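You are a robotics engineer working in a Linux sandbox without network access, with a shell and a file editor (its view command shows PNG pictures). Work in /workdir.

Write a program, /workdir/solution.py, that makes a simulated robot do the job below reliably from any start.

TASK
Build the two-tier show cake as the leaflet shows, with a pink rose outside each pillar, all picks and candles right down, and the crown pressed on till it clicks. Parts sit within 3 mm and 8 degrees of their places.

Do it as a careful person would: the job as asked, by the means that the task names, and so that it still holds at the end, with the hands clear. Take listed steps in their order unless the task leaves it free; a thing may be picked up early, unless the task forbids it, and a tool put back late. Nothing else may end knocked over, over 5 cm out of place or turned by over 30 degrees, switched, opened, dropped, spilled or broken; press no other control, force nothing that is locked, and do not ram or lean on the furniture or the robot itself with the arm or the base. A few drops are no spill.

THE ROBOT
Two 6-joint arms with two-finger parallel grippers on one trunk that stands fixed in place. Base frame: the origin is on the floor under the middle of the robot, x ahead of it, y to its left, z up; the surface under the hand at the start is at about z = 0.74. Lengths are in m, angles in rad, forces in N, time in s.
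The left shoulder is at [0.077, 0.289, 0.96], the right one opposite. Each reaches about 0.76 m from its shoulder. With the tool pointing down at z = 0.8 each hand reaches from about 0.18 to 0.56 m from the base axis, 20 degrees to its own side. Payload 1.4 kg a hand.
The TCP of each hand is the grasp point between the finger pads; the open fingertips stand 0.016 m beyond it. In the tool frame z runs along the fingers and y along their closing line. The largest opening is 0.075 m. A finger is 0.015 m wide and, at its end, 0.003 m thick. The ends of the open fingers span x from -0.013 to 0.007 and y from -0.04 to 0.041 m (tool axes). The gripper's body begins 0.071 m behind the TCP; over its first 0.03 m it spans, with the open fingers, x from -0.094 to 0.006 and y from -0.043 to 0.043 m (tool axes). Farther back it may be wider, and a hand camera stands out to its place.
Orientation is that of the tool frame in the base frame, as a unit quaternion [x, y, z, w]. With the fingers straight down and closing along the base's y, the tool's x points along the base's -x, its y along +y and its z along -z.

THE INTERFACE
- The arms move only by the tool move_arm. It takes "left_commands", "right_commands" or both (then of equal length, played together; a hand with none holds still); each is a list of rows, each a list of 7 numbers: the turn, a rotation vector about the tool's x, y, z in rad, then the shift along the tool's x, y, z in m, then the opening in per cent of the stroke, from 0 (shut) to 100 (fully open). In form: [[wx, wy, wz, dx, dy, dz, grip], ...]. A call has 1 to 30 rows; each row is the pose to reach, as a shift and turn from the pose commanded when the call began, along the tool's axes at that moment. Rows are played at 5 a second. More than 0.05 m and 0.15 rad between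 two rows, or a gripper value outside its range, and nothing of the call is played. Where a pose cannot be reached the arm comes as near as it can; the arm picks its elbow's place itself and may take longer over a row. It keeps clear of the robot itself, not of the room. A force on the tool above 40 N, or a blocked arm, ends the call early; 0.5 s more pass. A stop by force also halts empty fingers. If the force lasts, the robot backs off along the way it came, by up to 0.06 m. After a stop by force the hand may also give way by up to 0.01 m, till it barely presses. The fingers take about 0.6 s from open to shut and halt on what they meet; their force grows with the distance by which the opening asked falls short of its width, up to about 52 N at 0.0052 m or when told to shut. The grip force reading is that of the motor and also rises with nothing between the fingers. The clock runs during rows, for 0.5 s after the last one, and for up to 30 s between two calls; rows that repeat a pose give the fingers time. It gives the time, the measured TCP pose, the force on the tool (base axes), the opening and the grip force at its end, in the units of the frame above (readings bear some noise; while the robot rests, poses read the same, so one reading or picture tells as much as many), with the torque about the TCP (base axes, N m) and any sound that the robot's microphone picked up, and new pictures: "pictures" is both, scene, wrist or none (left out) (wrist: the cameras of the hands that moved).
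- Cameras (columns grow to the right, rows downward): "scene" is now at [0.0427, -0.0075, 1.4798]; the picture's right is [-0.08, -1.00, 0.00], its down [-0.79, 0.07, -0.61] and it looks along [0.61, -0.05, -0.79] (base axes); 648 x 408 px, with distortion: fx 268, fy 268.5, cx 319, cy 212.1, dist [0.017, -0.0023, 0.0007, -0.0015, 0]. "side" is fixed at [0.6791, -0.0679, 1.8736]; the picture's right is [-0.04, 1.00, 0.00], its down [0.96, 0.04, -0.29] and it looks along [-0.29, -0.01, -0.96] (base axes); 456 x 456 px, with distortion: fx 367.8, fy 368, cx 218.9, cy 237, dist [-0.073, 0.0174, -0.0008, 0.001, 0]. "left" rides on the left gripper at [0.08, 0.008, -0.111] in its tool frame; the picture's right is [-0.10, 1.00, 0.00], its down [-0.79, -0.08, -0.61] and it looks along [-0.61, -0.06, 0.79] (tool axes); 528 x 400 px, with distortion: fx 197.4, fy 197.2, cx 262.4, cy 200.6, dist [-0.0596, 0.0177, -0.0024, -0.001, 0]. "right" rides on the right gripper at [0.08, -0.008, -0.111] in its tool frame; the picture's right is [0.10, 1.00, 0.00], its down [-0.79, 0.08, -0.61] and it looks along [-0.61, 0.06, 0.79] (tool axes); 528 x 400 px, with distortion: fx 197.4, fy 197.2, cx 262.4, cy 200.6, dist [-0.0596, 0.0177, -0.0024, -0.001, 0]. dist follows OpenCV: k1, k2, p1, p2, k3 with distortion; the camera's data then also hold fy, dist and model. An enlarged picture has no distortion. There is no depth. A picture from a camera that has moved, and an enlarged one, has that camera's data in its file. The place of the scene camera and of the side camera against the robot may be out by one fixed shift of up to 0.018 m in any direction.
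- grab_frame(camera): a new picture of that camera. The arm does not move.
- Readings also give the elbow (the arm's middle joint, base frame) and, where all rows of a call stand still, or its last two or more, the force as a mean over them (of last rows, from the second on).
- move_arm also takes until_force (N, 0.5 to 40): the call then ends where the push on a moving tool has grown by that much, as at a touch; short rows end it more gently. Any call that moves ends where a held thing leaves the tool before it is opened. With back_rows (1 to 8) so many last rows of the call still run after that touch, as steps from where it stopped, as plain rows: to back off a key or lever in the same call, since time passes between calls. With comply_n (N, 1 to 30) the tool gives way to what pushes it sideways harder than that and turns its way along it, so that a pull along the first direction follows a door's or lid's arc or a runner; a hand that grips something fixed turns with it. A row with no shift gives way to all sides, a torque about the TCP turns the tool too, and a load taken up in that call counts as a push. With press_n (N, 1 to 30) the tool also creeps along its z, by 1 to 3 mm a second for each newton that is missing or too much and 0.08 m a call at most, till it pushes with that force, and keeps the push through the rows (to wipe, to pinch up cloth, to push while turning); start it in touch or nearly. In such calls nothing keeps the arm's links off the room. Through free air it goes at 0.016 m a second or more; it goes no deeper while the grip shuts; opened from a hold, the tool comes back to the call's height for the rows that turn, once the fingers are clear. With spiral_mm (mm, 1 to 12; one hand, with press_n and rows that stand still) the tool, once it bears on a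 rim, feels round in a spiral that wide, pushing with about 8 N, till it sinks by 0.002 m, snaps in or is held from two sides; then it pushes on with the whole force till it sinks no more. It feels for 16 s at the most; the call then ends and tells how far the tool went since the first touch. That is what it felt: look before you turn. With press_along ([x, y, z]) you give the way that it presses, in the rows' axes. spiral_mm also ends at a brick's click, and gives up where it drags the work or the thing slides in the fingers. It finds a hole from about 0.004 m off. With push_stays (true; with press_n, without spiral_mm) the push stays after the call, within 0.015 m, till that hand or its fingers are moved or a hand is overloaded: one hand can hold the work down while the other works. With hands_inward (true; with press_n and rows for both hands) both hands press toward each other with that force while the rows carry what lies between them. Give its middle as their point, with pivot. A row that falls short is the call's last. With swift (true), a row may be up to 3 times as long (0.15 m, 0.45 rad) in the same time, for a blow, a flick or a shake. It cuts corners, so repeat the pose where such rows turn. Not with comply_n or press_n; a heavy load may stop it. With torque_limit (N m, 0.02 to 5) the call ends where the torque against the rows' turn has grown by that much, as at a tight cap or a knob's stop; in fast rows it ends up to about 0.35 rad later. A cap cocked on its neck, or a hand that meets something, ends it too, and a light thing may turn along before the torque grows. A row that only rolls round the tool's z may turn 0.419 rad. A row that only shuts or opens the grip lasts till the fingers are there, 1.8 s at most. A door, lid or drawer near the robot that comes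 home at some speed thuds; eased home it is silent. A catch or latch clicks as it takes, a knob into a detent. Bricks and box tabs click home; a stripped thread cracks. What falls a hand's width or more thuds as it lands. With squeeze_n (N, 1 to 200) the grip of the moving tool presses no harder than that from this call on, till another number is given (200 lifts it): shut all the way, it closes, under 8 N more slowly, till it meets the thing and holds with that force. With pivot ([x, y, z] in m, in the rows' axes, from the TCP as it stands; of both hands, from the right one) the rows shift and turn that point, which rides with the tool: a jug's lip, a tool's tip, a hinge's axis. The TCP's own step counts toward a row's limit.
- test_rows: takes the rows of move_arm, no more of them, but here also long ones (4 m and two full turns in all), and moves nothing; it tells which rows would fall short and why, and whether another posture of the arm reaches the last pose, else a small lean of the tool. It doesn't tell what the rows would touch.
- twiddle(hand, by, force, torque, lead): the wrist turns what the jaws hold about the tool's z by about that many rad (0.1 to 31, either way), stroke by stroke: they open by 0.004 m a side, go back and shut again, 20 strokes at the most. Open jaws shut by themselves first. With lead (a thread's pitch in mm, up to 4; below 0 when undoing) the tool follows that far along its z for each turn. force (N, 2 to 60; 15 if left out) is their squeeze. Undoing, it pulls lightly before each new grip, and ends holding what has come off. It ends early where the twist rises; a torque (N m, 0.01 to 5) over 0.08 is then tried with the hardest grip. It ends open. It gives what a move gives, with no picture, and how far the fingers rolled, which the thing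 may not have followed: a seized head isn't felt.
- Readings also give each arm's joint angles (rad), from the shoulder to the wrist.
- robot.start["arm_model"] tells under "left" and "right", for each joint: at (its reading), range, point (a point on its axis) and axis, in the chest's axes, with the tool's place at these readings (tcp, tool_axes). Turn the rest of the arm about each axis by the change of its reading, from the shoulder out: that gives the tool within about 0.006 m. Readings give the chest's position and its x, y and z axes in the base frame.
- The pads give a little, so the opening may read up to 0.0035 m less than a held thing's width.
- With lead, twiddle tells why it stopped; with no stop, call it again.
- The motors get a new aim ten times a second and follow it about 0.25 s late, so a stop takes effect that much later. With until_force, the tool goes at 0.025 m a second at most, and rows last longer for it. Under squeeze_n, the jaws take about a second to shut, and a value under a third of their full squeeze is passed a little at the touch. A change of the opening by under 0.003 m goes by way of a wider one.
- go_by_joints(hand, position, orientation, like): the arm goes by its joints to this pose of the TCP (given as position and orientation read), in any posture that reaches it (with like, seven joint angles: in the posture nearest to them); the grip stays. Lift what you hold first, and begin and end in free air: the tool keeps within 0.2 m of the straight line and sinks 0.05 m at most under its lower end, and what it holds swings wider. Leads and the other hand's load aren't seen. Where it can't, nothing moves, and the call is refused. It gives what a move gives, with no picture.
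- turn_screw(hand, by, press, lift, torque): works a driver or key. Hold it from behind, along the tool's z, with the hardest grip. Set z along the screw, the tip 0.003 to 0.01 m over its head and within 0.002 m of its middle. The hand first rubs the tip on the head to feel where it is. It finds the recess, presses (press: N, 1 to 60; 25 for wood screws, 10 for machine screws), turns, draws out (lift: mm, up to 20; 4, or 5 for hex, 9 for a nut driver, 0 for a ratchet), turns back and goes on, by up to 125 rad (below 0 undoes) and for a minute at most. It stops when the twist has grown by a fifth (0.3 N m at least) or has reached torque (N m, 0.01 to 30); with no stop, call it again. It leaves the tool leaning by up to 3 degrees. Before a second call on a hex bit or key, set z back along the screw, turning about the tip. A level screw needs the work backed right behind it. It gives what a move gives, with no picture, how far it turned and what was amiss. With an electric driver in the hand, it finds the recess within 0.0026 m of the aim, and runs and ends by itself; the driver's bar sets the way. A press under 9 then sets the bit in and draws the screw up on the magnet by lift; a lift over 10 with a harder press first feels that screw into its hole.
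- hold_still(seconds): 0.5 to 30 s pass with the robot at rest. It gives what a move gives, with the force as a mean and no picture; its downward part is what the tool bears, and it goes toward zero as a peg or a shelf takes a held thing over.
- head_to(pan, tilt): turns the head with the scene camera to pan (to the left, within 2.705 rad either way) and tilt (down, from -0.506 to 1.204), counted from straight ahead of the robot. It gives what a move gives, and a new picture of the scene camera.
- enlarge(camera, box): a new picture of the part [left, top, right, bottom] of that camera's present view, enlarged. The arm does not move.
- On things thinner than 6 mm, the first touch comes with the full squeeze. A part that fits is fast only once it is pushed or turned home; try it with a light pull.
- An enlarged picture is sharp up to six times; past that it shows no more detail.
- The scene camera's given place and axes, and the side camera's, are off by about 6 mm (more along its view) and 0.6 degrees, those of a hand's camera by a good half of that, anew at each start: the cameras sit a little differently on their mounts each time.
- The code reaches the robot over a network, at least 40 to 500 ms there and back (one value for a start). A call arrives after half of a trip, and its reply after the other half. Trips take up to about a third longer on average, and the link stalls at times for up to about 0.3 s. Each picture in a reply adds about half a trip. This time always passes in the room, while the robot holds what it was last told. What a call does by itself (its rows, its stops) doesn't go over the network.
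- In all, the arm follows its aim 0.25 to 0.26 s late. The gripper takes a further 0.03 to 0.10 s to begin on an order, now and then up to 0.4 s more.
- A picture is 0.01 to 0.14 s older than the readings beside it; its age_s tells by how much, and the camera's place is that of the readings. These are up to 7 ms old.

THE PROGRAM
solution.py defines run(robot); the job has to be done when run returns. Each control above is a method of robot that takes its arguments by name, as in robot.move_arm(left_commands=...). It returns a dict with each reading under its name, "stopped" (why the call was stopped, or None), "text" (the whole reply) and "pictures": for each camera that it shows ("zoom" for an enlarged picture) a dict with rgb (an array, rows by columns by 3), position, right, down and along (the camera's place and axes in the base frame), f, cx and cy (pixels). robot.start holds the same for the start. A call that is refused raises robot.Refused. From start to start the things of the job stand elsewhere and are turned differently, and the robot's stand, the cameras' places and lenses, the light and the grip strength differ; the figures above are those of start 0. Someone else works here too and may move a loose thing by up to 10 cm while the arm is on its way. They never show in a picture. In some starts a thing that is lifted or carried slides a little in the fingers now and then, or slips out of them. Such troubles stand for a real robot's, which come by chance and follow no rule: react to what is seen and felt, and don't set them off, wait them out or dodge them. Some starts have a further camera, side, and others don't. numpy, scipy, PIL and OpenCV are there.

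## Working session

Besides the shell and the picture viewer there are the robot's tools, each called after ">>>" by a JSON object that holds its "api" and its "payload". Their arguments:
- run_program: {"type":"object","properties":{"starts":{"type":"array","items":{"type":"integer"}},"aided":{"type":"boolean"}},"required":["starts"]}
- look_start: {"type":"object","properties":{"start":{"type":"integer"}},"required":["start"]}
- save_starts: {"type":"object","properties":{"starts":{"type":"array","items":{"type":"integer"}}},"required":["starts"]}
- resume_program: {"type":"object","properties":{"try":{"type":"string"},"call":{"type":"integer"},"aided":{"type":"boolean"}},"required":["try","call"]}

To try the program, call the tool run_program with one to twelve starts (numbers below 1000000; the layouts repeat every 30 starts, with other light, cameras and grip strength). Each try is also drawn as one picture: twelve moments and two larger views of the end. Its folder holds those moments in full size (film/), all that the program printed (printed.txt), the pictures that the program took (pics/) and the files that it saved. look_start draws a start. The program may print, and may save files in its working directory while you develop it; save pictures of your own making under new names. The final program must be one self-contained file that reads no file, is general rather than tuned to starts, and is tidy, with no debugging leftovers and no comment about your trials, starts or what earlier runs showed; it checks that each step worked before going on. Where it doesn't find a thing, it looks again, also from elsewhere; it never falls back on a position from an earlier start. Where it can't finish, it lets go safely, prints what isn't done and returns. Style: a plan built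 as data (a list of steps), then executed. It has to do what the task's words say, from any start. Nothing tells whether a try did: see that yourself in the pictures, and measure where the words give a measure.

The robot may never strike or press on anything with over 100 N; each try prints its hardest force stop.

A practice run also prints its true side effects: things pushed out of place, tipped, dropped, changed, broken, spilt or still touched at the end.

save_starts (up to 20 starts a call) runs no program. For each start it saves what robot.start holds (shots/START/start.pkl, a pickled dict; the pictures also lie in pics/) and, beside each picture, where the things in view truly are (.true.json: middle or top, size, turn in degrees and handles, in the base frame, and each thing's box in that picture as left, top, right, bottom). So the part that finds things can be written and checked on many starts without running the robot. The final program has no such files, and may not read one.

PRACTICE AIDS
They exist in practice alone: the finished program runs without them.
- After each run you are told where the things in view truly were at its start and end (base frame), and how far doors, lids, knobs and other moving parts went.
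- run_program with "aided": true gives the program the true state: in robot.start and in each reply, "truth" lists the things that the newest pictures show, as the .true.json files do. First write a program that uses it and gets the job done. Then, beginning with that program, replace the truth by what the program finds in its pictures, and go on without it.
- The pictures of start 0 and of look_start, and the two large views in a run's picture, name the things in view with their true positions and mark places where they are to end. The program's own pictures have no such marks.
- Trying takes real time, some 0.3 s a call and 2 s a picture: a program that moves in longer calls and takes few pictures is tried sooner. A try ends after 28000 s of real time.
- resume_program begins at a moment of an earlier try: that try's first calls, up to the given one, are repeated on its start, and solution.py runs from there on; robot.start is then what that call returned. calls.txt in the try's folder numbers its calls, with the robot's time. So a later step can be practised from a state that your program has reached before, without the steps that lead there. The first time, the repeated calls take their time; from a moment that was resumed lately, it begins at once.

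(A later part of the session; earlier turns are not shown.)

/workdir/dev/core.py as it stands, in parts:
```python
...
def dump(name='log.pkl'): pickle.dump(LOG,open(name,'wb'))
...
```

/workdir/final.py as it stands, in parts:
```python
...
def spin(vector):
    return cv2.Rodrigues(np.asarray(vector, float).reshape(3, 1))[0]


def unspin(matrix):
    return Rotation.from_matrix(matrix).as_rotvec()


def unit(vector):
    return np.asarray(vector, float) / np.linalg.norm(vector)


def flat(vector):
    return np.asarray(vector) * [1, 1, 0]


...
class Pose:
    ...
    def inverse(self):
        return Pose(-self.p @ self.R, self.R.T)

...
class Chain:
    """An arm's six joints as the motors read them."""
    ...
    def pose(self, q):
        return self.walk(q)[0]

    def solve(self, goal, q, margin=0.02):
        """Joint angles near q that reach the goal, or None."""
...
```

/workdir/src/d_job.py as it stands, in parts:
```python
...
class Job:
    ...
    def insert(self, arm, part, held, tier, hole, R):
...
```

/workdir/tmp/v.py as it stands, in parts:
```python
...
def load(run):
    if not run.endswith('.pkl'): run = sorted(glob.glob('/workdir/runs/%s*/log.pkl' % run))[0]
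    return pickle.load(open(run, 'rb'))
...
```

```bash
cd /workdir; sed -n 5,135p runs/015_start0/printed.txt | cut -c1-130
```

```text
pillar 2 [0.5418 0.2282 0.7479] t 95.0
   plan 0.1 [ 28. -10.   0.]
   above 0.73 [0.5423 0.2252 0.7472] [ 0.5 -3.  -0.7]
   at 0.77 [ 0.3  1.  -1.8] err [-1.   1.3 -1.9]
   at 0.77 [-0.3  1.  -1.6] err [1.4 1.8 0.5]
   at 0.77 [ 0.1 -0.2 -1.8] err [-0.7  1.3 -1.3]
   at 0.78 [ 0.1  0.2 -1.8] err [ 0.7 -0.2 -1.7]
   tier [1, 2, 6, 7, 8, 9, 10] 12 [ 0.2 -0.6 -0.7]
   hover 0.53 False moved [-0.6 -0.3 -1.7] [-0. -0.] tilt 0.4 err [1.9 0.1 7.5]
   hover 0.55 True moved [ 0.1  0.3 -0.2] [0.4 0.3] tilt 0.4 err [-0.9 -0.2 -5.4]
   tip at -6.9
   tip at -28.0 off [  0.7  -1.6 -28.1]
   seated 0.81 [ 0.1 -0.5 -0.9]
pillar 1 [0.5342 0.2853 0.7479] t 127.3
   plan 0.2 [ 24. -10.   0.]
   above 0.7 [0.5341 0.2842 0.7473] [-0.  -1.1 -0.5]
   at 0.76 [ 0.6 -1.6 -2.1] err [-0.2 -1.7 -2.4]
   at 0.76 [ 0.1  0.8 -2.1] err [ 0.3  0.  -1.9]
   tier [0, 1, 5, 6, 7, 8, 10, 11] 11 [ 0.6 -0.1  0. ]
   hover 0.59 True moved [ 1.4 -0.4  0.6] [-0.2 -0.3] tilt 0.2 err [0.5 1.8 4.9]
   hover 0.52 True moved [ 0.  -0.  -0.1] [-0.   0.2] tilt 0.3 err [-1.8  1.2 -3.1]
   hover 0.57 True moved [-0.1  0.  -0. ] [0.  0.1] tilt 0.3 err [ 1.2 -1.3  4. ]
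   hover 0.52 True moved [ 0.1  0.1 -0.1] [0.2 0.1] tilt 0.1 err [-0.7 -1.4 -2.2]
   tip at -3.7
   hover 0.51 True moved [-0.1  0.1  0.1] [ 0.2 -0. ] tilt 0.4 err [ 0.1 -1.7 -1.5]
   hover 0.56 True moved [ 0.1 -0.3  0.1] [-0.5 -0.2] tilt 0.3 err [-0.3 -1.3 -0.3]
   hover 0.53 True moved [ 0.1  0.  -0. ] [ 0.1 -0. ] tilt 0.1 err [ 1.1 -0.3  1.6]
   tip at -3.1
   hover 0.56 True moved [-0.  -0.1  0. ] [-0.1 -0.1] tilt 0.4 err [-1.   0.8 -1.6]
   hover 0.55 True moved [-0.   0.  -0.1] [0.1 0.1] tilt 0.2 err [0.9 0.9 2.9]
   hover 0.57 True moved [-0.   0.  -0.1] [0.1 0.2] tilt 0.3 err [ 0.7  0.8 -0.4]
   tip at -2.1
   hover 0.55 True moved [ 0. -0.  0.] [-0.1 -0.1] tilt 0.1 err [-0.1  0.6 -1.7]
   tip at -5.5
   tip at -27.7 off [  1.2  -1.5 -27.9]
   seated 0.78 [ 0.  -0.2  0. ]
pillar 0 [0.5265 0.3425 0.7479] t 180.8
   plan 0.3 [ 28. -20.   0.]
   above 0.67 [0.5257 0.3428 0.7473] [-0.7  0.4 -0.6]
   at 0.82 [ 1.1 -0.7 -2.1] err [ 0.6 -0.9 -1.5]
   at 0.83 [-0.2  0.4 -1.9] err [ 1.9  0.1 -0.4]
   tier [0, 3, 4, 5, 6, 9, 10, 11] 10 [-0.2  0.3 -0.4]
   hover 0.42 True moved [-0.9  0.5 -1.6] [0.9 0.1] tilt 1.0 err [-0.3 -1.8  0.3]
   hover 0.44 True moved [ 0.6 -0.1 -0.3] [-0.1 -0.2] tilt 0.9 err [ 0.  -0.8  2. ]
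   tip at -7.0
   tip at -27.4 off [  0.7  -1.3 -27.4]
   seated 0.79 [ 0.2  0.2 -0.2]
pink rose 9 [0.4695 0.3348 0.7477] t 211.1
   plan 4.8 [ 32. -30.  10.]
   above 0.89 [0.4684 0.3336 0.7476] [-1.  -1.2 -0.1]
   at 0.91 [ 0.7  0.1 -0.1] err [ 0.5 -1.9 -0.3]
   at 0.91 [ 0.7 -1.6 -0.1] err [ 0.4 -0.8 -0.6]
   tier [7, 8, 9, 10] 9 [ 0.4 -0.1 -0.7]
   hover 0.81 True moved [-0.8 -0.1  0.3] [0.3 0.9] tilt 1.7 err [2.  0.3 5. ]
   hover 0.81 True moved [-1.5  0.2  0.3] [0.6 1.2] tilt 2.6 err [ 2.7  0.5 -3. ]
   hover 0.79 False moved [ 0.7 -0.1  0.2] [-0.2 -0.9] tilt 0.6 err [-0.5  0.1  5.4]
   tip at -3.1
   hover 0.81 True moved [-0.8  0.   0.1] [-0.1  0.4] tilt 0.6 err [-1.2  0.7  3. ]
   hover 0.81 True moved [ 0.2 -0.1 -0. ] [-0.1 -0.2] tilt 0.6 err [1.1 0.  2.1]
   tip at -4.6
   hover 0.84 True moved [-1.2  0.1  0.2] [0.1 1. ] tilt 0.2 err [ 0.8  0.1 -3.4]
   tip at -6.6
   tip at -26.0 off [ -2.1  -0.8 -25.2]
   seated 0.89 [0.2 0.  0.3]
pink rose 6 [0.412  0.3268 0.7478] t 253.1
   plan 4.3 [ 24. -30. -40.]
   above 0.88 [0.4117 0.3255 0.7478] [-0.3 -1.3 -0. ]
   at 0.93 [ 0.2 -0.2 -0.3] err [ 1.4 -0.5  0.7]
   tier [5, 6, 7, 8] 8 [-0.6 -1.4  0.1]
   hover 0.69 True moved [-0.2 -0.   0.3] [0.5 1.6] tilt 1.6 err [ 2.7 -2.8  2.9]
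   hover 0.73 True moved [-0.5  0.1  0.3] [-0.1  0.4] tilt 1.9 err [ 0.9 -0.7 -0.6]
   tip at -6.7
   tip at -26.4 off [  1.1  -1.8 -27.3]
   seated 0.94 [ 0.  -0.2  0. ]
pink rose 3 [0.3549 0.3188 0.7479] t 283.2
   plan 2.4 [28.  0.  0.]
   above 0.93 [0.3544 0.3186 0.7479] [-0.5 -0.2  0. ]
   at 0.85 [-0.1 -1.5  0.6] err [ 0.2 -1.6  1.6]
   at 0.86 [ 0.  -0.3  0.7] err [-1.1 -0.5  0.3]
   tier [3, 4, 5, 10, 11] 7 [-0.3  1.4 -0.2]
   hover 0.7 True moved [-1.8  0.3  0.8] [1.2 2. ] tilt 2.1 err [ 0.4 -0.4 -1.1]
   tip at -8.4
   tip at -26.8 off [ -0.4  -1.7 -27. ]
   seated 0.86 [-0.2 -0.7  1.1]
yellow rose 8 [0.4843 0.2209 0.7478] t 313.2
   plan 5.0 [36. 50. 10.]
   above 0.91 [0.4863 0.221  0.7478] [ 2.   0.1 -0. ]
   at 0.78 [ 0.3 -0.1 -0.4] err [ 0.4 -0.9  0.5]
   at 0.79 [ 0.1 -0.5 -0.3] err [-0.1  0.3 -1.5]
   tier [7, 8, 10] 6 [ 0.2 -1.  -0.2]
   hover 0.66 True moved [-1.3 -0.3  0.7] [0.5 2.1] tilt 2.3 err [ 2.6 -0.7  2.3]
   hover 0.7 True moved [-0.1  0.   0.1] [0.3 0.4] tilt 0.9 err [1.8 0.1 4.3]
   hover 0.64 True moved [-1.4  0.1  0.1] [0.2 1.1] tilt 1.5 err [-0.   0.4 -4.8]
   tip at -4.4
   hover 0.68 True moved [-0.1  0.1 -0. ] [0.2 0.4] tilt 2.2 err [ 0.   0.3 -1.8]
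   tip at -3.7
   hover 0.63 True moved [-0.1  0.  -0. ] [-0.1  0.3] tilt 2.5 err [ 1.   0.1 -1.1]
   tip at 0.5
   hover 0.64 True moved [ 0.1 -0.   0. ] [ 0.2 -0.2] tilt 2.2 err [-0.5  0.4 -3.7]
   tip at -5.4
   tip at -27.5 off [  0.7  -1.9 -27.5]
   seated 0.78 [ 0.3 -0.3  0.1]
yellow rose 7 [0.4763 0.2776 0.7479] t 359.7
   plan 4.0 [ 36. -20. -40.]
   above 0.92 [0.4771 0.2762 0.7478] [ 0.8 -1.4 -0.1]
   at 0.88 [ 0.5 -0.9 -0.2] err [ 0.1 -1.4  0.5]
   at 0.86 [ 0.5 -0.9 -0.1] err [ 1.4 -0.7  0.5]
   tier [5, 7] 5 [-0.4 -0.7 -0.1]
   hover 0.81 True moved [-0.8  0.2  1.2] [0.7 2.4] tilt 2.8 err [ 2.3 -4.9 -1.6]
   hover 0.73 False moved [0.1 0.  0.3] [0.2 0.6] tilt 1.3 err [-0.   4.1  8.8]
   hover 0.8 True moved [-0.9  0.  -0. ] [-0.   0.8] tilt 1.5 err [-1.   0.3 -9.4]
   tip at -10.0
   tip at -26.8 off [  0.9  -2.3 -26.8]
   seated 0.87 [ 0.3 -0.1  0.6]
yellow rose 10 [0.4276 0.213  0.7479] t 393.2
   plan 2.5 [ 28. -10.   0.]
   above 0.9 [0.4289 0.211  0.7479] [ 1.4 -2.1  0. ]
   at 0.92 [ 0.3 -1.2  0.1] err [-0.1 -2.2  0.4]
   at 0.92 [ 0.4 -0.8  0.1] err [ 1.8 -1.8  0.4]
   at 0.92 [0.3 0.2 0.1] err [0.3 0.1 1. ]
   tier [10, 11] 4 [-0.1  1.5 -0.5]
   hover 0.75 True moved [-0.6 -0.3  0.7] [-0.1  1. ] tilt 0.4 err [-1.   0.7 -2.7]
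   hover 0.71 True moved [-0.9  0.1  0.2] [0.3 1. ] tilt 1.8 err [1.8 0.7 3.3]
   hover 0.73 True moved [-0.7  0.1  0.2] [0.  0.5] tilt 2.0 err [-0.4  0.5 -2.9]
   tip at -7.8
   tip at -28.3 off [  1.4  -1.5 -28.2]
   seated 0.9 [ 0.4 -0.2 -0. ]
yellow rose 11 [0.4197 0.2696 0.7478] t 427.3
   plan 2.7 [ 28. -20.   0.]
   above 0.9 [0.4199 0.268  0.7478] [ 0.1 -1.6 -0. ]
   at 0.91 [ 0.6 -1.3  0.2] err [ 0.  -1.6  0.9]
```

```bash
cd /workdir; python3 tmp/v.py 015 'line_up|insert' 8 240 0 40
```

```text
40
```

View /workdir/tmp/a.png

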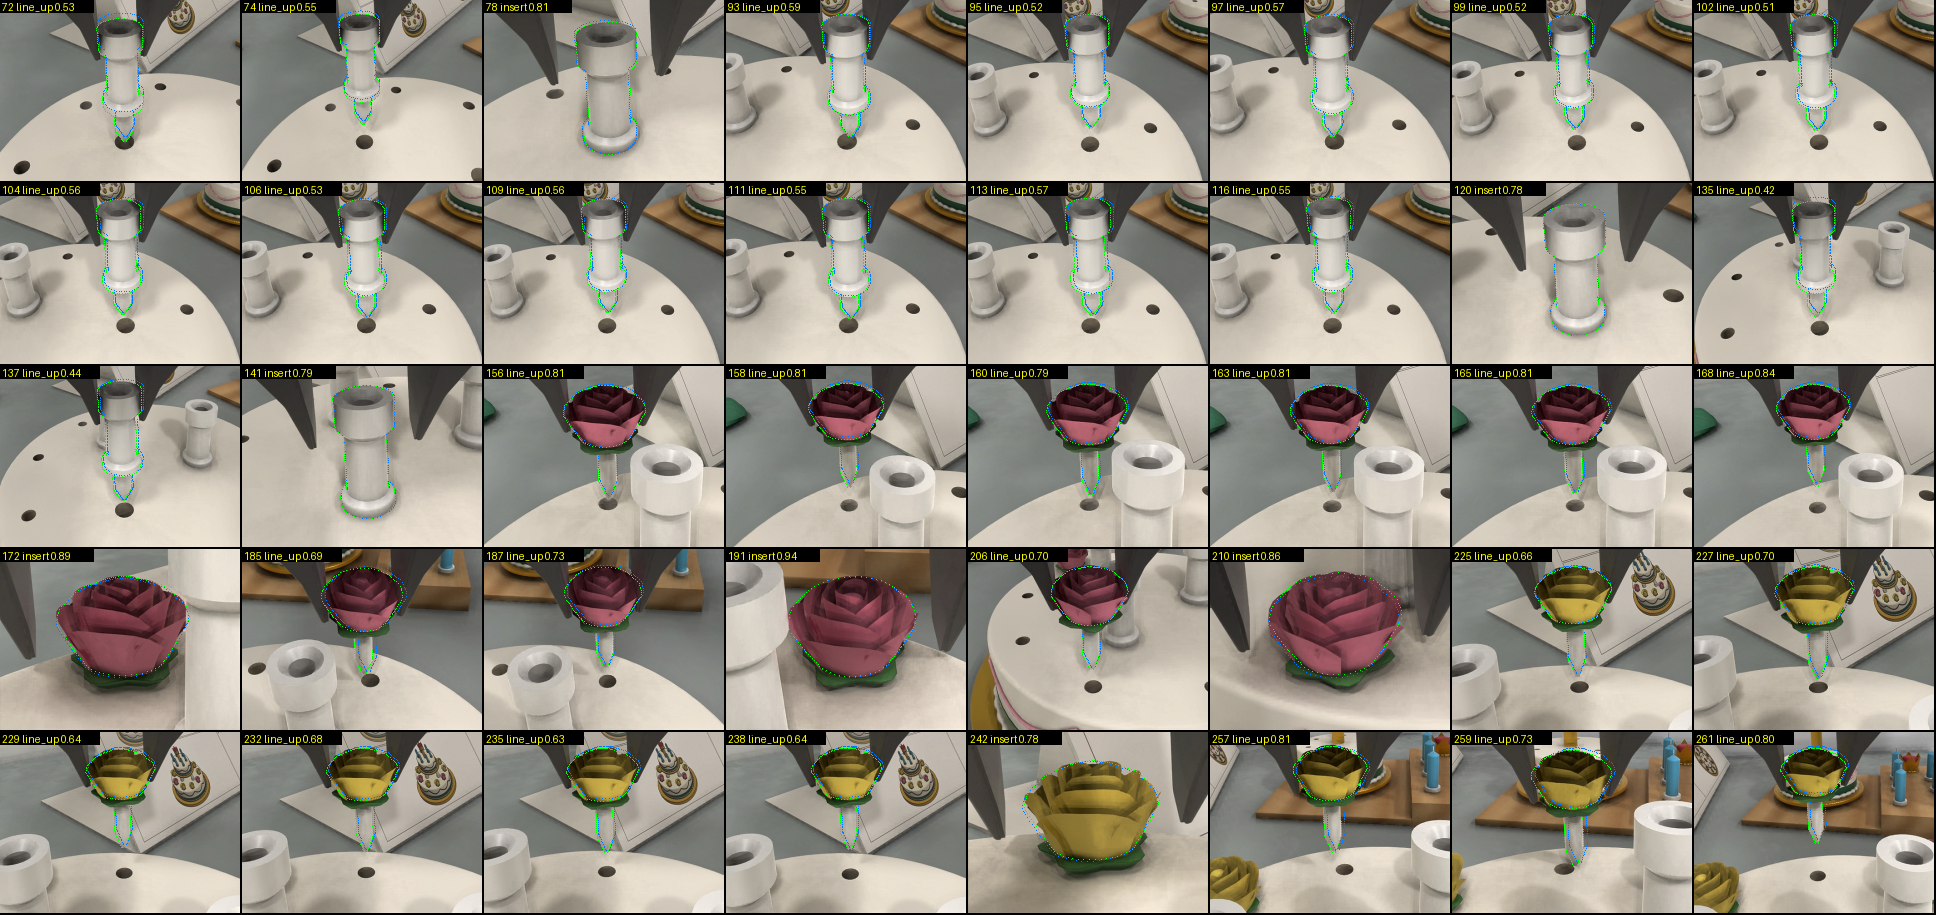

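```bash
cd /workdir; cat > tmp/j.py <<'EOF'
import sys; sys.path.insert(0,'/workdir/tmp')
from v import *
from scipy.spatial.transform import Rotation
L=load('015'); st=pickle.load(open('shots/0/start.pkl','rb')); hand='left'
ch=F.Chain(st,hand)
def rd(r):
    q=np.array(r[hand+'_joint angles'])[F.Chain.JOINTS]
    return ch.solve(F.Pose(np.array(r[hand+'_position']),Rotation.from_quat(r[hand+'_orientation']).as_matrix()),q,margin=-.05)
aim=rd(st); q=aim; out=[]
for e in L:
    if e['tag']=='move' and hand+'_commands' in e['kw']:
        P=ch.pose(aim); path=[aim]
        for r in e['kw'][hand+'_commands']:
            path.append(ch.solve(P@F.Pose(np.array(r[3:6]),F.spin(r[:3])),path[-1],margin=-.05))
        q2=rd(e['r']); out.append((e['n'],np.array(path),q,q2)); aim=path[-1]; q=q2
pickle.dump(out,open('tmp/j.pkl','wb'))
np.set_printoptions(precision=1,suppress=True,linewidth=200,formatter={'float':lambda x:'%6.1f'%x})
for n,path,q,q2 in out:
    if 85<n<122 or 150<n<172 or 220<n<265:
        d=np.diff(path,axis=0); last=[k for k in range(len(d)) if np.abs(d[k]).max()>1e-5]
        last=d[last[-1]] if last else d[0]
        print(n,'%2d'%len(d),'last',last*1e3,'dq',(q2-q)*1e3,'res',(q2-path[-1])*1e3)
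EOF
python3 tmp/j.py
```

```text
86  3 last [   0.0   16.3   15.5  -31.7    0.0    0.0] dq [  -0.7   -0.6    2.2    0.8   -7.6    2.9] res [  -1.1   -8.4    1.1    1.3    0.5    1.4]
88  4 last [   0.0    0.0    0.0    0.0    0.0    0.0] dq [   0.1    4.3    4.3   -6.5   -0.3   -1.9] res [  -1.0   -4.1    5.3   -5.2    0.2   -0.5]
89  8 last [  -0.0   -8.1  -15.2   23.2   -0.0   -0.0] dq [   1.6  -54.5  -85.5  152.6    1.1   -0.6] res [   0.6    9.3    9.1   -9.7    1.3   -1.1]
90 19 last [  53.2   22.9  -39.1   14.9    6.1   12.9] dq [ 691.8  232.0 -718.8  457.6   73.3  169.9] res [   1.2   -8.7    9.5   -4.6   -5.4    1.6]
92  7 last [  -0.0    1.0   26.0  -27.0   -0.0   -0.0] dq [  -1.2   -8.0  229.9 -210.5   -0.1    0.4] res [   0.5    3.4    1.2    3.1   -5.2    2.5]
94  4 last [  -0.0   -0.1   39.9  -39.7   -0.0   -0.0] dq [  -1.6   -1.2  -25.6   18.9    2.4   -1.1] res [   2.6    0.3   -1.6    1.0   -1.3    4.8]
96  3 last [  -0.0    1.0   37.9  -38.9   -0.0   -0.0] dq [  -3.4    0.6   24.1  -16.3   -2.7   -3.9] res [   1.5   10.1   -6.5    4.5   -3.1    3.1]
98  3 last [  -0.0   -0.2   39.9  -39.8   -0.0   -0.0] dq [   0.6    0.9  -24.9   19.3   -0.3   -0.1] res [  -0.4    5.0   -4.7    3.2   -4.4    0.7]
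100  7 last [  -0.0    1.7   11.1  -12.8   -0.0   -0.0] dq [   1.1   -0.0   68.1  -76.5    1.3   -0.0] res [   0.7   -1.6   -9.7    6.4   -3.2    0.6]
101  8 last [  -0.0    0.2   23.5  -23.7   -0.0   -0.0] dq [   0.1    1.1  -67.9   77.8   -0.0   -0.9] res [   0.8    6.0   -4.4    4.5   -3.2   -0.3]
103  3 last [  -0.0    0.1   39.4  -39.5   -0.0   -0.0] dq [   1.7   -1.9    7.9   -8.7    0.0    3.6] res [  -0.8    3.7   -1.8    1.6   -4.5    0.3]
105  3 last [  -0.0    0.3   39.1  -39.4   -0.0   -0.0] dq [   2.8   -0.6    9.5   -4.3    1.2    0.7] res [  -0.5    4.5    4.0   -0.5   -4.4   -1.4]
107  6 last [  -0.0    1.6   11.2  -12.7   -0.0   -0.0] dq [   1.0   -0.2   50.7  -61.6    0.6    1.9] res [   0.5   -1.0   -5.1    3.2   -3.8    0.6]
108  7 last [  -0.0    0.4   23.0  -23.4   -0.0   -0.0] dq [  -0.9   -0.9  -60.2   65.9    0.1   -0.2] res [  -0.4    3.5   -5.5    3.9   -3.6    0.4]
110  3 last [  -0.0    0.9   38.1  -39.0   -0.0   -0.0] dq [  -0.1    1.2   12.9   -7.8   -0.7   -1.8] res [   1.1   10.1   -8.6    6.6   -3.7    0.1]
112  3 last [  -0.0    0.0   39.6  -39.6   -0.0   -0.0] dq [   0.2    0.8  -13.0   12.2    0.1    0.2] res [   3.0    6.3   -1.8    3.6   -2.9    1.9]
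114  6 last [  -0.0    1.8   12.4  -14.2   -0.0   -0.0] dq [  -1.5   -0.4   54.7  -65.1    0.0    2.1] res [   1.5   -0.2  -14.4   11.9   -2.9    4.0]
115  7 last [  -0.0    0.3   23.3  -23.6   -0.0   -0.0] dq [  -0.6    0.9  -60.8   68.2   -2.1   -3.8] res [   0.9    6.7   -7.9    6.7   -5.0    0.1]
117  7 last [  -0.0    1.7   10.8  -12.5   -0.0   -0.0] dq [   0.4   -2.7   76.9  -80.0    3.1    3.5] res [   1.3   -2.5   -1.9    4.3   -1.8    3.6]
118  7 last [  -0.0    3.7   10.4  -14.1   -0.0   -0.0] dq [   0.1   16.7   58.5  -75.2    0.0    0.1] res [   1.4   -4.0  -12.7   16.5   -1.8    3.7]
119  4 last [   0.0    0.0    0.0    0.0    0.0    0.0] dq [  -0.6    0.1   -0.1    0.0   -0.2   -0.5] res [   0.8   -3.9  -12.9   16.6   -2.1    3.2]
121  5 last [   0.0   -3.4  -33.7   37.0    0.0    0.0] dq [   0.1   -6.3 -106.8  126.1   -1.2   -2.6] res [   0.9   13.6   -2.9    2.1   -3.2    0.6]
151  4 last [   0.0    0.0    0.0    0.0    0.0    0.0] dq [  -1.1    2.8   -4.5    6.4   -0.5    0.9] res [   1.7   -3.9   -4.4    6.5    0.6    2.0]
152  8 last [  -0.0  -14.1  -11.6   25.7   -0.0   -0.0] dq [  -0.3  -97.7  -59.1  170.0    0.6    0.6] res [   1.3    9.5    3.3   -1.1    1.2    2.6]
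153 20 last [  51.7   53.7  -86.7   27.0   28.7   48.8] dq [ 721.3  632.8 -1385.0  652.4  392.0  675.5] res [  -1.2   -1.9   -6.7    4.6   -8.7   -4.5]
155  7 last [  -0.0   -2.9   33.4  -30.5    0.0    0.0] dq [   0.8   77.3   69.2 -132.3    1.8    2.0] res [   0.6    9.4  -11.6   13.0   -6.4   -1.6]
157  4 last [  -0.0  -10.2   59.6  -49.4    0.0    0.0] dq [  -1.1   14.6  -55.2   36.2   -1.0   -1.1] res [   0.9    3.0   -6.4    9.9   -6.7   -1.6]
159  3 last [  -0.0    1.1   37.6  -38.7   -0.0   -0.0] dq [  -1.0  -76.1  192.6 -157.4    1.2    1.7] res [   2.4   10.4   -4.0    5.3   -2.3    1.2]
161  5 last [  -0.0    1.7   10.2  -12.0   -0.0   -0.0] dq [  -0.2   -2.4   38.7  -36.3   -0.1   -0.1] res [   2.3    2.6   -9.2   18.2   -2.4    1.1]
162  7 last [  -0.0    1.0   21.9  -22.9   -0.0   -0.0] dq [  -0.6   -3.6  -34.7   34.0   -0.8   -0.6] res [   1.7    4.4   -0.1    3.0   -3.2    0.4]
164  3 last [  -0.0    0.9   37.9  -38.8   -0.0   -0.0] dq [  -1.1   -6.3    8.1    1.7   -2.0   -0.2] res [   1.4    8.2    0.3    2.2   -4.7    0.9]
166  6 last [  -0.0    1.9    9.9  -11.8   -0.0   -0.0] dq [   0.8    1.1   51.2  -55.2    4.2    1.4] res [   2.3    2.4   -2.5    8.0   -0.5    2.3]
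167  7 last [  -0.0    0.9   22.1  -23.0   -0.0   -0.0] dq [  -1.5   -7.4  -55.2   56.9   -3.1   -1.3] res [   0.8    2.0   -3.8    4.0   -3.6    1.0]
169  7 last [  -0.0    2.3    9.9  -12.2   -0.0   -0.0] dq [   1.5    2.7   72.9  -69.9    3.1    1.3] res [   2.3   -5.2    2.2   11.0   -0.5    2.3]
170  6 last [  -0.0    5.1    9.9  -15.0   -0.0   -0.0] dq [  -1.0   15.0   50.5  -69.4   -3.5   -0.5] res [   1.3  -11.8   -3.8   19.7   -4.0    1.8]
171  4 last [   0.0    0.0    0.0    0.0    0.0    0.0] dq [   1.1   -0.8   11.1  -15.6    2.6   -0.2] res [   2.4  -12.6    7.3    4.1   -1.4    1.6]
221  8 last [  -0.0  -12.5  -11.3   23.8   -0.0   -0.0] dq [   1.5  -82.4  -63.9  165.2   -0.1    1.6] res [   2.4   11.4   -0.0    1.5    0.1    2.6]
222 19 last [  27.7   51.0  -84.4   13.7  -31.0  -56.7] dq [ 359.6  551.1 -1253.3  428.1 -394.6 -738.5] res [   1.5   -6.5    6.4   -4.5    8.1    1.0]
224  7 last [  -0.0   -0.4   28.6  -28.1    0.0    0.0] dq [  -0.6    6.0  192.4 -191.4   -5.0    2.2] res [  -0.1   -1.1    1.0    2.6    2.5    2.3]
226  3 last [  -0.0    3.1   33.8  -36.9    0.0    0.0] dq [   0.1  -52.3  123.2 -104.1   -1.3   -2.6] res [   0.7    1.4   11.0   -4.0    3.6   -1.2]
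228  3 last [  -0.0    1.4   37.1  -38.4    0.0    0.0] dq [  -0.6    0.6  -32.2   22.3   -0.3    0.3] res [   0.8   -8.3   15.5   -7.9    3.7   -0.3]
230  7 last [  -0.0    2.9   10.4  -13.2   -0.0   -0.0] dq [   0.0   13.9   53.1  -67.0    0.0    0.0] res [   0.8   -6.7   -2.5    8.5    3.8   -0.3]
231  8 last [  -0.0    1.1   21.7  -22.8   -0.0   -0.0] dq [   0.1   -0.5  -69.7   77.6    1.4    0.7] res [   0.9    5.2   -1.3    2.8    5.2    0.4]
233  7 last [  -0.0    2.3    9.4  -11.7   -0.0   -0.0] dq [   0.2   -3.0   74.8  -81.6    0.2    0.4] res [   1.2   -8.0   10.3   -5.5    5.4    0.9]
234  8 last [  -0.0    1.1   21.7  -22.8   -0.0   -0.0] dq [  -0.9   -1.5  -64.5   75.9   -0.6   -0.9] res [   0.3    0.7    8.9   -3.0    4.7   -0.1]
236  7 last [  -0.0    2.2    9.2  -11.4   -0.0   -0.0] dq [   1.7    0.3   53.0  -69.7    1.5    0.4] res [   2.0   -8.8    0.4   -1.4    6.3    0.3]
237  8 last [  -0.0    1.1   21.7  -22.8   -0.0   -0.0] dq [  -1.4   -2.6  -55.8   69.9   -1.7   -0.9] res [   0.5   -1.6    6.0   -2.6    4.6   -0.7]
239  7 last [  -0.0    2.7   10.0  -12.7   -0.0   -0.0] dq [  -0.1    3.7   73.2  -79.4   -1.1    0.1] res [   0.4   -9.5   11.0   -2.3    3.5   -0.6]
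240  7 last [  -0.0    4.8    8.0  -12.8   -0.0   -0.0] dq [  -0.3   19.4   51.0  -68.7   -0.9    0.2] res [   0.1  -14.4    5.8    9.5    2.6   -0.4]
241  4 last [   0.0    0.0    0.0    0.0    0.0    0.0] dq [   1.3    2.7    0.3   -8.8    4.4    2.9] res [   1.5  -11.7    6.1    0.7    7.0    2.5]
243  5 last [   0.0   -5.5  -29.3   34.8    0.0    0.0] dq [   0.9  -17.2  -94.0  120.5   -0.3   -1.9] res [   2.3    4.1    9.1   -8.7    6.7    0.6]
245 21 last [   0.0   34.6   28.0  -62.5    0.0    0.0] dq [-678.1 -692.6 1221.2 -457.6 -354.6 -504.8] res [   2.1   -4.9   -5.3    7.3    2.3   -4.0]
247  4 last [   1.1   23.4   10.8  -33.7   -0.4    2.6] dq [   2.6   67.2   36.9 -102.5   -1.3   11.6] res [   1.4   -4.7   -4.6    6.3    2.2   -0.3]
248  4 last [  -0.3   18.9    6.5  -25.2    0.4   -1.4] dq [  -1.0   55.1   24.3  -83.7   -1.3   -0.5] res [   1.2   -4.8   -2.0   -1.4   -0.4    3.5]
250  3 last [   0.0   27.7   10.0  -37.6    0.0    0.0] dq [   2.6   -2.0   -0.5    8.9    0.1    0.2] res [  -0.5   -4.9    1.5   -2.9   -3.1    4.0]
252  4 last [   0.0    0.0    0.0    0.0    0.0    0.0] dq [  -0.4    3.5    0.2   -1.4   -0.6   -2.6] res [  -0.9   -1.5    1.7   -4.3   -3.7    1.5]
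253  8 last [  -0.0  -15.5  -11.0   26.5   -0.0   -0.0] dq [  -1.0 -109.3  -59.0  183.1    0.4    0.1] res [  -1.9   10.7    4.7   -4.4   -3.3    1.5]
254 21 last [  44.0   53.8  -87.8   40.5  -12.7  -22.5] dq [ 662.7  672.7 -1482.9  893.1 -178.8 -338.2] res [   0.8   -3.4   -2.5    2.2    8.9    1.2]
256  7 last [  -0.0   -2.9   33.3  -30.4   -0.0   -0.0] dq [   2.0   67.2   72.4 -142.2   -4.1   -0.7] res [  -0.5    1.0  -15.3    9.9    3.3   -2.7]
258  3 last [  -0.0    0.9   37.9  -38.8   -0.0   -0.0] dq [  -4.7  -31.4  112.4  -84.4  -42.4   20.2] res [   3.2   12.4   -7.1    5.2    6.1    1.6]
260  4 last [  -0.0   -4.4   48.1  -43.7    0.0    0.0] dq [  -4.6    7.8  -82.1   62.8   -0.8   -2.9] res [   3.9   -5.0   -6.0    7.7    7.9    3.9]
262  9 last [  -0.0    1.9   10.5  -12.4   -0.0   -0.0] dq [  -3.2    6.8  103.5 -100.2    1.1   -3.1] res [   0.7   -3.9   -4.0   14.7    8.9    0.8]
263  6 last [  -0.0    3.9    9.2  -13.1   -0.0   -0.0] dq [   1.9   11.2   45.4  -57.4    0.9    1.8] res [   2.6   -9.0  -10.9   25.9    9.9    2.6]
264  4 last [   0.0    0.0    0.0    0.0    0.0    0.0] dq [  -0.6   -1.0    3.0   -6.8   -1.8    2.6] res [   2.0   -9.9   -7.9   19.1    8.1    5.3]
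```

```bash
cd /workdir; cat > tmp/j2.py <<'EOF'
import sys; sys.path.insert(0,'/workdir/tmp')
from v import *
st=pickle.load(open('shots/0/start.pkl','rb')); ch=F.Chain(st,'left')
out=pickle.load(open('tmp/j.pkl','rb')); L=load('015')
looks={e['n']:e for e in L if 'view' in e and 'q' in e}
np.set_printoptions(precision=1,suppress=True,linewidth=200,formatter={'float':lambda x:'%6.1f'%x})
for n,path,q,q2 in out:
    if 220<n<330:
        A=ch.pose(path[-1]); B=ch.pose(q2); o=F.unit(F.flat(A.p-ch.points[0])); M=np.array([o,np.cross(F.UP,o),F.UP])
        s=''
        if n+1 in looks: s=str(M@(ch.pose(looks[n+1]['q']).p-B.p)*1e3)+looks[n+1]['tag']
        print(n,'%2d'%(len(path)-1),'cmd',M@(A.p-ch.pose(path[0]).p)*1e3,'res',M@(B.p-A.p)*1e3,M@F.unspin(B.R@A.R.T)*1e3,s)
EOF
python3 tmp/j2.py
```

```text
221  8 cmd [  -0.0    0.0   48.1] res [  -1.5   -0.9   -4.8] [   0.8   11.5   -0.4] 
222 19 cmd [ 217.7 -196.0   74.0] res [   0.1    0.4    2.1] [   5.7   -4.9    4.2] [  -0.6    0.9   -0.9]check_tier
224  7 cmd [   5.3   -0.7  -49.8] res [  -0.7    0.4    0.1] [   0.7    2.1    3.4] [  -0.7    0.7   -0.9]line_up
226  3 cmd [   0.8   -0.0    2.2] res [  -1.8    0.3   -4.4] [   3.8    8.4    0.7] [  -0.4    0.9   -0.9]line_up
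228  3 cmd [   1.7    0.3    4.3] res [  -1.1    0.2    0.2] [   3.1   -0.8    1.4] [  -0.4    0.9   -0.8]line_up
230  7 cmd [   0.2   -0.0  -23.8] res [  -0.5    0.1    4.0] [   3.1   -0.8    1.4] 
231  8 cmd [  -0.2    0.0   23.8] res [  -0.8    0.3   -2.9] [   3.9    6.5    2.7] [  -0.5    0.9   -0.7]line_up
233  7 cmd [   0.2   -0.0  -20.8] res [  -0.5    0.1    1.7] [   3.5   -3.4    2.9] 
234  8 cmd [  -0.2    0.0   20.8] res [  -1.4    0.7   -3.3] [   3.9    6.5    2.7] [  -0.4    0.8   -1.0]line_up
236  7 cmd [   0.2   -0.0  -20.1] res [   1.0   -0.2    5.3] [   4.4   -9.9    2.3] 
237  8 cmd [  -0.2    0.0   20.1] res [  -0.7    0.5   -0.9] [   4.0    1.7    1.9] [  -0.3    1.0   -0.8]line_up
239  7 cmd [   0.2   -0.0  -22.7] res [  -1.2    0.4    1.9] [   3.1   -0.8    1.4] 
240  7 cmd [   0.2   -0.0  -25.6] res [  -1.7    0.4    5.4] [   2.3    0.9    1.2] 
241  4 cmd [   0.0    0.0    0.0] res [  -0.2    0.2    4.8] [   3.6   -5.4    4.9] [  -0.4    0.9   -0.7]insert
243  5 cmd [  -0.4    0.0   40.0] res [  -0.6   -0.3   -4.7] [   5.0    4.2    2.4] 
245 21 cmd [ -88.2  350.3  -25.7] res [   1.0   -0.3    2.8] [   4.3   -3.6   -4.0] [  -0.1    0.8   -0.7]take
247  4 cmd [   0.0   -1.9  -27.2] res [   1.1   -0.2    2.6] [   2.1   -3.0   -0.4] 
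248  4 cmd [  -0.2    0.7  -20.5] res [   1.8   -0.7    2.6] [  -2.0   -7.5    1.3] [  -0.2    0.8   -0.8]take
250  3 cmd [  -0.4   -1.4    0.7] res [   0.8   -0.5    1.9] [  -4.6   -5.7    1.9] [  -0.1    0.8   -0.7]take
252  4 cmd [   0.0    0.0    0.0] res [   0.5   -0.3    0.6] [  -3.7   -3.9   -0.0] 
253  8 cmd [   0.1    0.0   48.2] res [  -2.0    0.1   -5.2] [  -4.1   11.1    1.3] 
254 21 cmd [ 254.6 -263.8   73.3] res [   0.1    1.0    2.2] [   7.4   -2.7    4.6] [   0.2    2.1   -0.7]check_tier
256  7 cmd [  12.7   -0.9  -51.4] res [   1.0    1.0    3.7] [   4.4   -5.2   -0.0] [   0.2    2.0   -0.9]line_up
258  3 cmd [  -2.0   -3.0   -2.3] res [  -0.7   -1.0   -5.3] [   3.7   11.5    1.1] [   0.2    2.1   -1.0]line_up
260  4 cmd [   2.7    3.1    8.8] res [  -0.0   -1.2    3.9] [   5.1   -1.3    3.1] [   0.2    1.8   -0.8]line_up
262  9 cmd [   0.3    0.0  -28.4] res [  -1.8    0.9    2.0] [   6.8    7.7    4.4] 
263  6 cmd [   0.2    0.0  -21.0] res [  -1.7   -0.1    6.1] [   6.8    7.7    4.4] 
264  4 cmd [   0.0    0.0    0.0] res [  -1.0   -0.1    6.3] [   4.3    3.8    6.2] [   0.3    2.0   -1.0]insert
266  5 cmd [  -0.4   -0.0   40.0] res [  -0.3    0.1   -5.4] [   4.2    9.5    4.9] 
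268 23 cmd [-137.7  289.1  -20.2] res [   1.6   -1.9    2.4] [  -1.8   -7.5   -7.1] [   0.1    0.9   -0.6]take
270  4 cmd [   0.1   -0.7  -26.8] res [   1.3   -1.2    2.0] [  -3.6   -3.8   -4.4] 
271  4 cmd [   0.4    0.1  -20.3] res [   2.3   -1.2    2.2] [  -3.7   -2.8   -2.5] [  -0.4    0.9   -0.6]take
273  3 cmd [  -0.5   -2.2    0.4] res [   0.7    0.1    1.8] [  -0.1   -3.8   -1.4] [  -0.1    0.9   -0.5]take
275  3 cmd [   1.4   -2.1    0.3] res [   0.2    0.5    0.9] [  -2.2   -2.0    0.8] [   0.5    0.7   -0.6]take
277  4 cmd [   0.0    0.0    0.0] res [   0.1    0.1    0.0] [  -0.2   -3.9    1.4] 
278  8 cmd [   0.1    0.0   48.2] res [  -1.8    0.4   -3.3] [  -0.1    4.7   -0.4] 
279 19 cmd [ 186.3  -95.2   73.4] res [   0.6    0.3    2.2] [  -2.8   -8.7   -4.7] [  -0.4    1.0   -0.5]check_tier
281  7 cmd [  -0.2    1.2  -51.6] res [   0.1   -1.0    4.5] [  -2.9   -8.8   -4.7] [  -0.1    0.9   -0.5]line_up
283  3 cmd [  -1.0    0.8   -2.8] res [  -1.1   -1.6    1.0] [  -2.6   -0.3   -6.0] [  -0.2    1.3   -0.5]line_up
285  3 cmd [   1.9    0.6    3.3] res [   0.2   -1.3    3.6] [  -3.6   -8.5   -2.4] [  -0.4    0.8   -0.5]line_up
287  7 cmd [   0.2   -0.0  -21.8] res [  -0.3   -1.8    4.3] [  -2.2   -4.1   -3.9] 
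288  6 cmd [   0.2   -0.0  -23.2] res [  -0.2   -1.4    7.1] [  -2.2   -4.1   -3.9] 
289  4 cmd [   0.0    0.0    0.0] res [   1.2   -1.1    6.9] [  -3.5   -9.0   -2.8] [  -0.3    0.7   -0.8]insert
291  5 cmd [  -0.3    0.0   40.0] res [  -0.9   -1.2   -7.5] [  -1.6    9.1   -2.6] 
293 20 cmd [-147.0  222.4  -19.7] res [   0.9    0.1    2.1] [   2.3   -4.6   -0.2] [   0.1    0.8   -0.7]take
295  4 cmd [  -0.7   -2.6  -26.4] res [   1.2    0.6    2.2] [   1.3   -5.3   -3.5] 
296  4 cmd [  -0.2    0.3  -20.9] res [   1.4    0.2    2.1] [  -1.5   -5.5   -5.4] [   0.4    0.5   -0.5]take
298  3 cmd [  -0.5   -1.6    0.7] res [   0.3    0.2    1.3] [  -8.0   -2.9    1.0] [   0.0    0.2   -0.6]take
300  4 cmd [   0.0    0.0    0.0] res [   1.5   -0.2    1.5] [  -1.9   -5.5    0.6] 
301  8 cmd [   0.1    0.0   48.2] res [  -1.6    0.2   -4.1] [  -0.7    4.8    0.6] 
302 14 cmd [ 162.0 -139.7   73.0] res [   0.3   -0.4    1.4] [   1.4   -4.8   -2.9] [  -0.4    0.9   -0.4]check_tier
304  7 cmd [  -0.0    0.7  -51.6] res [   0.4   -1.0    4.0] [   0.4   -3.2   -1.1] [  -0.2    1.0   -0.6]line_up
306  7 cmd [   0.1   -0.0  -20.4] res [   0.7   -1.1    3.9] [   0.9   -5.1   -1.0] 
307  6 cmd [   0.1   -0.0  -22.4] res [   1.3   -1.2    7.0] [  -0.5   -7.5   -1.4] 
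308  4 cmd [   0.0    0.0    0.0] res [   0.9   -0.8    5.9] [  -3.3   -4.2   -2.1] [  -0.4    0.6   -0.7]insert
310  5 cmd [  -0.2    0.0   40.1] res [  -0.2   -0.2   -4.2] [  -2.2    7.1   -0.7] 
312 17 cmd [-160.0   92.7  -20.0] res [   0.9   -0.3    1.7] [  -1.2   -4.5   -1.1] [  -0.5    0.6   -0.5]take
314  4 cmd [   1.1   -1.9  -26.2] res [   1.3   -0.2    2.1] [  -1.1   -8.8   -2.8] 
315  4 cmd [  -1.0    0.5  -21.1] res [   0.6   -0.6    0.4] [  -1.1    1.3   -0.7] [  -0.2    0.7   -0.6]take
317  3 cmd [   1.1   -1.9    2.4] res [   1.7   -0.3    2.6] [  -2.4   -3.6    1.4] [  -0.2    0.5   -0.7]take
319  4 cmd [   0.0    0.0    0.0] res [   1.4   -0.1    0.9] [   0.3   -5.1   -0.0] 
320  8 cmd [   0.2   -0.0   48.3] res [  -1.5   -0.4   -2.7] [  -1.3    5.2    0.0] 
321 15 cmd [ 194.9 -151.9   70.8] res [  -1.8    0.4    1.6] [   1.2   -5.1    0.6] [  -0.4    1.1   -0.7]check_tier
323  6 cmd [   1.0   -0.5  -48.7] res [  -0.0    0.2    2.9] [   2.3   -2.6    1.0] [  -0.4    1.2   -0.5]line_up
325  3 cmd [  -0.9   -1.1   -1.8] res [   0.3    0.5   -0.5] [   1.1    1.3   -0.7] [  -0.6   -0.3   -0.6]line_up
327  3 cmd [   2.9    0.9    2.7] res [   1.2   -0.8    2.9] [  -0.0   -5.9   -1.9] [  -0.3    1.3   -0.9]line_up
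329  3 cmd [  -1.5    0.6   -3.5] res [  -0.5   -0.6    0.5] [   0.8    1.8    0.0] [  -0.5    1.4   -0.7]line_up
```

```bash
cd /workdir; cat > tmp/j3.py <<'EOF'
import sys; sys.path.insert(0,'/workdir/tmp')
from v import *
st=pickle.load(open('shots/0/start.pkl','rb')); ch=F.Chain(st,'left')
out=pickle.load(open('tmp/j.pkl','rb')); L=load('015')
looks={e['n']:e for e in L if 'view' in e and 'q' in e}
moves={e['n']:e for e in L if e['tag']=='move'}
print(st['left_position'],st['left_orientation'],{k:v for k,v in st['pictures']['left'].items() if k!='rgb'})
print(moves[254]['r']['left_position'],moves[254]['r']['left_orientation'],moves[254]['r']['left_joint angles'])
np.set_printoptions(precision=1,suppress=True,linewidth=200,formatter={'float':lambda x:'%6.1f'%x})
for n,path,q,q2 in out:
    if n+1 in looks and 200<n<290:
        B=ch.pose(q2); D=B.inverse()@ch.pose(looks[n+1]['q'])
        qq=np.array(moves[n]['r']['left_joint angles'])[F.Chain.JOINTS]
        print(n,D.p*1e3,F.unspin(D.R)*1e3,(q2-qq)*1e3,(looks[n+1]['q']-qq)*1e3,looks[n+1]['tag'])
EOF
python3 tmp/j3.py; ls runs/015_start0/pics | head; cat $(ls runs/015_start0/pics/*.json | sed -n 60p)
```

```text
[0.3146, 0.1093, 0.9823] [0.001, 1.0, -0.004, 0.0] {'position': array([0.2352, 0.1179, 1.092 ]), 'right': array([ 0.0992,  0.995 , -0.0094]), 'down': array([ 0.7859, -0.0726,  0.6141]), 'along': array([ 0.6103, -0.0683, -0.7892]), 'f': 197.4, 'cx': 262.4, 'cy': 200.6, 'fy': 197.2, 'dist': array([-0.0596,  0.0177, -0.0024, -0.001 ,  0.    ]), 'model': 'radial', 'age_s': 0.029}
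[0.4926, -0.0875, 0.9209] [0.624, 0.718, -0.185, 0.248] [0.665, 1.023, 0.0, 0.597, 1.011, 1.185, -0.663]
203 [   0.4    0.6    0.4] [  -2.8    0.4   -0.4] [  -0.4   -0.1    2.1   -1.7   -1.7   -0.6] [  -0.7    0.2    3.8   -3.3    1.0   -0.4] check_tier
205 [   0.4    0.6    0.5] [  -2.2    0.6    1.0] [  -0.5   -0.9    1.9   -1.8   -0.4   -0.0] [  -0.8    0.1    3.0   -3.4    1.7   -1.4] line_up
209 [   0.5    1.3    0.5] [  -1.3    0.0   -1.4] [   1.0   -0.7    1.1   -0.8    1.7    0.0] [  -1.7   -0.2    3.3   -3.5    1.6   -1.0] insert
213 [   1.1   -0.5    0.4] [   0.7    0.4   -0.9] [  -0.1    1.4   -3.1    4.2   -0.5    1.4] [   1.6    3.3   -1.8    1.6   -0.6    4.0] take
216 [   1.4   -0.6    0.3] [  -2.1    0.7   -0.5] [  -0.1   -0.5    0.7   -0.4   -1.9   -0.5] [   2.9    3.4   -1.6    2.0   -0.0    4.5] take
218 [   1.0   -0.8    0.0] [  -0.0    3.2   -0.4] [   0.1    0.6   -0.2   -1.4    2.1    1.6] [   1.7    3.6   -3.8    2.5    0.2    5.0] take
222 [   0.9    1.0    0.5] [  -2.0    0.2   -1.1] [  -0.3    2.7   -4.6    2.9   -1.2   -0.6] [  -1.4   -5.2   14.3   -7.7    0.0   -0.2] check_tier
224 [   1.0    0.8    0.4] [  -2.3    0.5    0.1] [   1.1    1.7   -2.3    1.5   -1.2   -0.4] [   0.6   -2.0    8.2   -4.5    0.7   -0.8] line_up
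226 [   0.7    1.0    0.6] [  -1.9    0.1   -1.4] [   1.2   -0.6    0.9    0.4   -0.5   -0.9] [   0.1   -2.1    7.3   -4.2    0.6   -0.4] line_up
228 [   0.7    0.9    0.5] [  -2.4    0.7   -0.9] [   0.7    0.0   -0.3   -0.3   -0.8   -0.6] [  -0.3   -0.8    4.2   -2.9    0.8   -0.3] line_up
231 [   0.7    1.0    0.4] [  -0.9   -1.0   -0.0] [   0.8    3.5   -4.9    3.3    0.6    0.1] [  -0.5   -0.9    6.9   -5.0    0.8   -1.0] line_up
234 [   0.8    0.9    0.6] [  -1.3    0.2   -0.2] [   0.1   -0.1    0.3    1.5    0.2   -0.4] [  -0.9   -2.1    8.0   -3.9    0.7   -1.0] line_up
237 [   0.6    1.1    0.6] [  -1.4    0.8   -1.5] [   0.4   -2.4    4.5   -3.2    0.0   -1.0] [  -1.2   -3.0    8.6   -5.8    0.3   -0.6] line_up
241 [   0.6    1.0    0.4] [  -0.2    1.5   -0.1] [   1.3   -0.6    3.0   -3.2    2.4    0.2] [  -0.4   -0.9    5.8   -4.3    1.3   -0.8] insert
245 [   0.7    0.7    0.3] [  -1.8    1.1   -0.8] [   1.1   -0.3    1.2   -0.3   -1.4   -0.6] [  -0.4    1.2    1.7   -1.6   -0.2   -1.1] take
248 [   0.8    0.7    0.3] [  -2.2    0.4   -0.1] [  -0.3    0.0   -0.6    0.5   -1.1    0.5] [  -1.6    1.4    1.3   -2.8    0.3   -0.4] take
250 [   0.7    0.7    0.4] [  -2.3    1.1   -0.8] [   0.4    0.1    0.9   -1.6   -1.0   -1.2] [  -0.8    1.8    1.5   -3.4    0.8   -1.5] take
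254 [   1.4    1.7   -0.1] [  -1.9   -1.7    1.0] [   1.6    3.0   -6.8    3.2    2.0    0.0] [  -2.2   -1.0    4.2   -5.1    0.5   -3.5] check_tier
256 [   1.5    1.7    0.2] [  -3.9    2.3   -0.5] [   0.6   -0.9    2.6   -2.0   -2.1   -2.7] [  -1.7    0.8    2.7   -3.6    1.3   -4.1] line_up
258 [   1.6    1.8    0.1] [  -3.1    1.2    1.1] [   0.9   -1.3    2.0   -1.4   -0.5    0.5] [  -2.0    0.1    3.1   -3.7    1.3   -2.9] line_up
260 [   1.3    1.5    0.0] [  -3.4    0.3    0.2] [  -0.7    1.5   -3.1    2.4   -0.2   -0.3] [  -3.2    0.3    2.5   -3.0    1.4   -2.1] line_up
264 [   1.4    1.7    0.1] [  -2.1    1.1    1.5] [  -0.6   -0.5    1.8   -2.0   -0.0    1.0] [  -3.4    2.4   -0.3   -2.0    1.0   -3.0] insert
268 [   0.4    0.9    0.6] [  -0.8    0.8   -1.0] [   1.0   -1.2    1.3   -0.3    1.3    0.9] [  -1.3    1.0    1.2   -1.6    1.1   -0.1] take
271 [   0.8    0.8    0.3] [  -3.2    0.2    0.6] [  -0.5    1.4   -1.8    0.4   -2.2    0.3] [  -1.5    1.6    1.1   -3.0    0.5   -1.1] take
273 [   0.4    0.9    0.4] [  -2.3   -0.9   -0.2] [   0.1   -0.5   -1.2    1.8   -1.3   -1.2] [  -1.6    0.2    1.0   -2.2    0.1   -2.4] take
275 [  -0.0    0.7    0.8] [  -2.5    0.5    0.1] [   0.1   -1.7    2.0   -0.8   -0.4    1.3] [  -0.5    1.6    0.2   -2.2    1.8    0.5] take
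279 [   0.6    1.0    0.3] [  -0.7   -0.9    0.6] [   0.3    2.3   -2.4    2.8    1.5    1.3] [  -1.3   -1.7    7.3   -3.7    1.5   -0.7] check_tier
281 [   0.3    0.9    0.4] [  -1.0    1.3   -0.1] [   0.3   -1.7    3.3   -2.9   -0.5    1.3] [  -1.2   -0.3    2.3   -2.1   -0.3    0.1] line_up
283 [   0.5    1.3    0.4] [  -2.1   -0.3   -2.4] [   0.1   -0.0   -0.5   -0.2   -1.0   -0.2] [  -2.0   -1.2    3.8   -3.7   -0.0    0.4] line_up
285 [   0.5    0.8    0.2] [  -1.2    1.7    0.8] [  -0.8   -0.8    3.7   -3.9    1.1    1.8] [  -1.9   -0.4    4.5   -3.3    1.7    0.1] line_up
289 [   0.7    0.7    0.6] [  -1.8    1.1    0.1] [  -1.2   -0.5    0.6   -1.5   -1.2    1.0] [  -2.0   -0.0    2.7   -3.0    0.1    0.2] insert
000_left.json
000_left.png
000_right.json
000_right.png
000_scene.json
000_scene.png
000_side.json
000_side.png
004_scene.json
004_scene.png
{"position": [0.4111, 0.3807, 0.8791], "right": [0.3215, 0.9441, 0.0733], "down": [0.3593, -0.1932, 0.913], "along": [0.8761, -0.2672, -0.4013], "f": 851.2, "cx": 265.6, "cy": 315.3, "age_s": 0.034}
```

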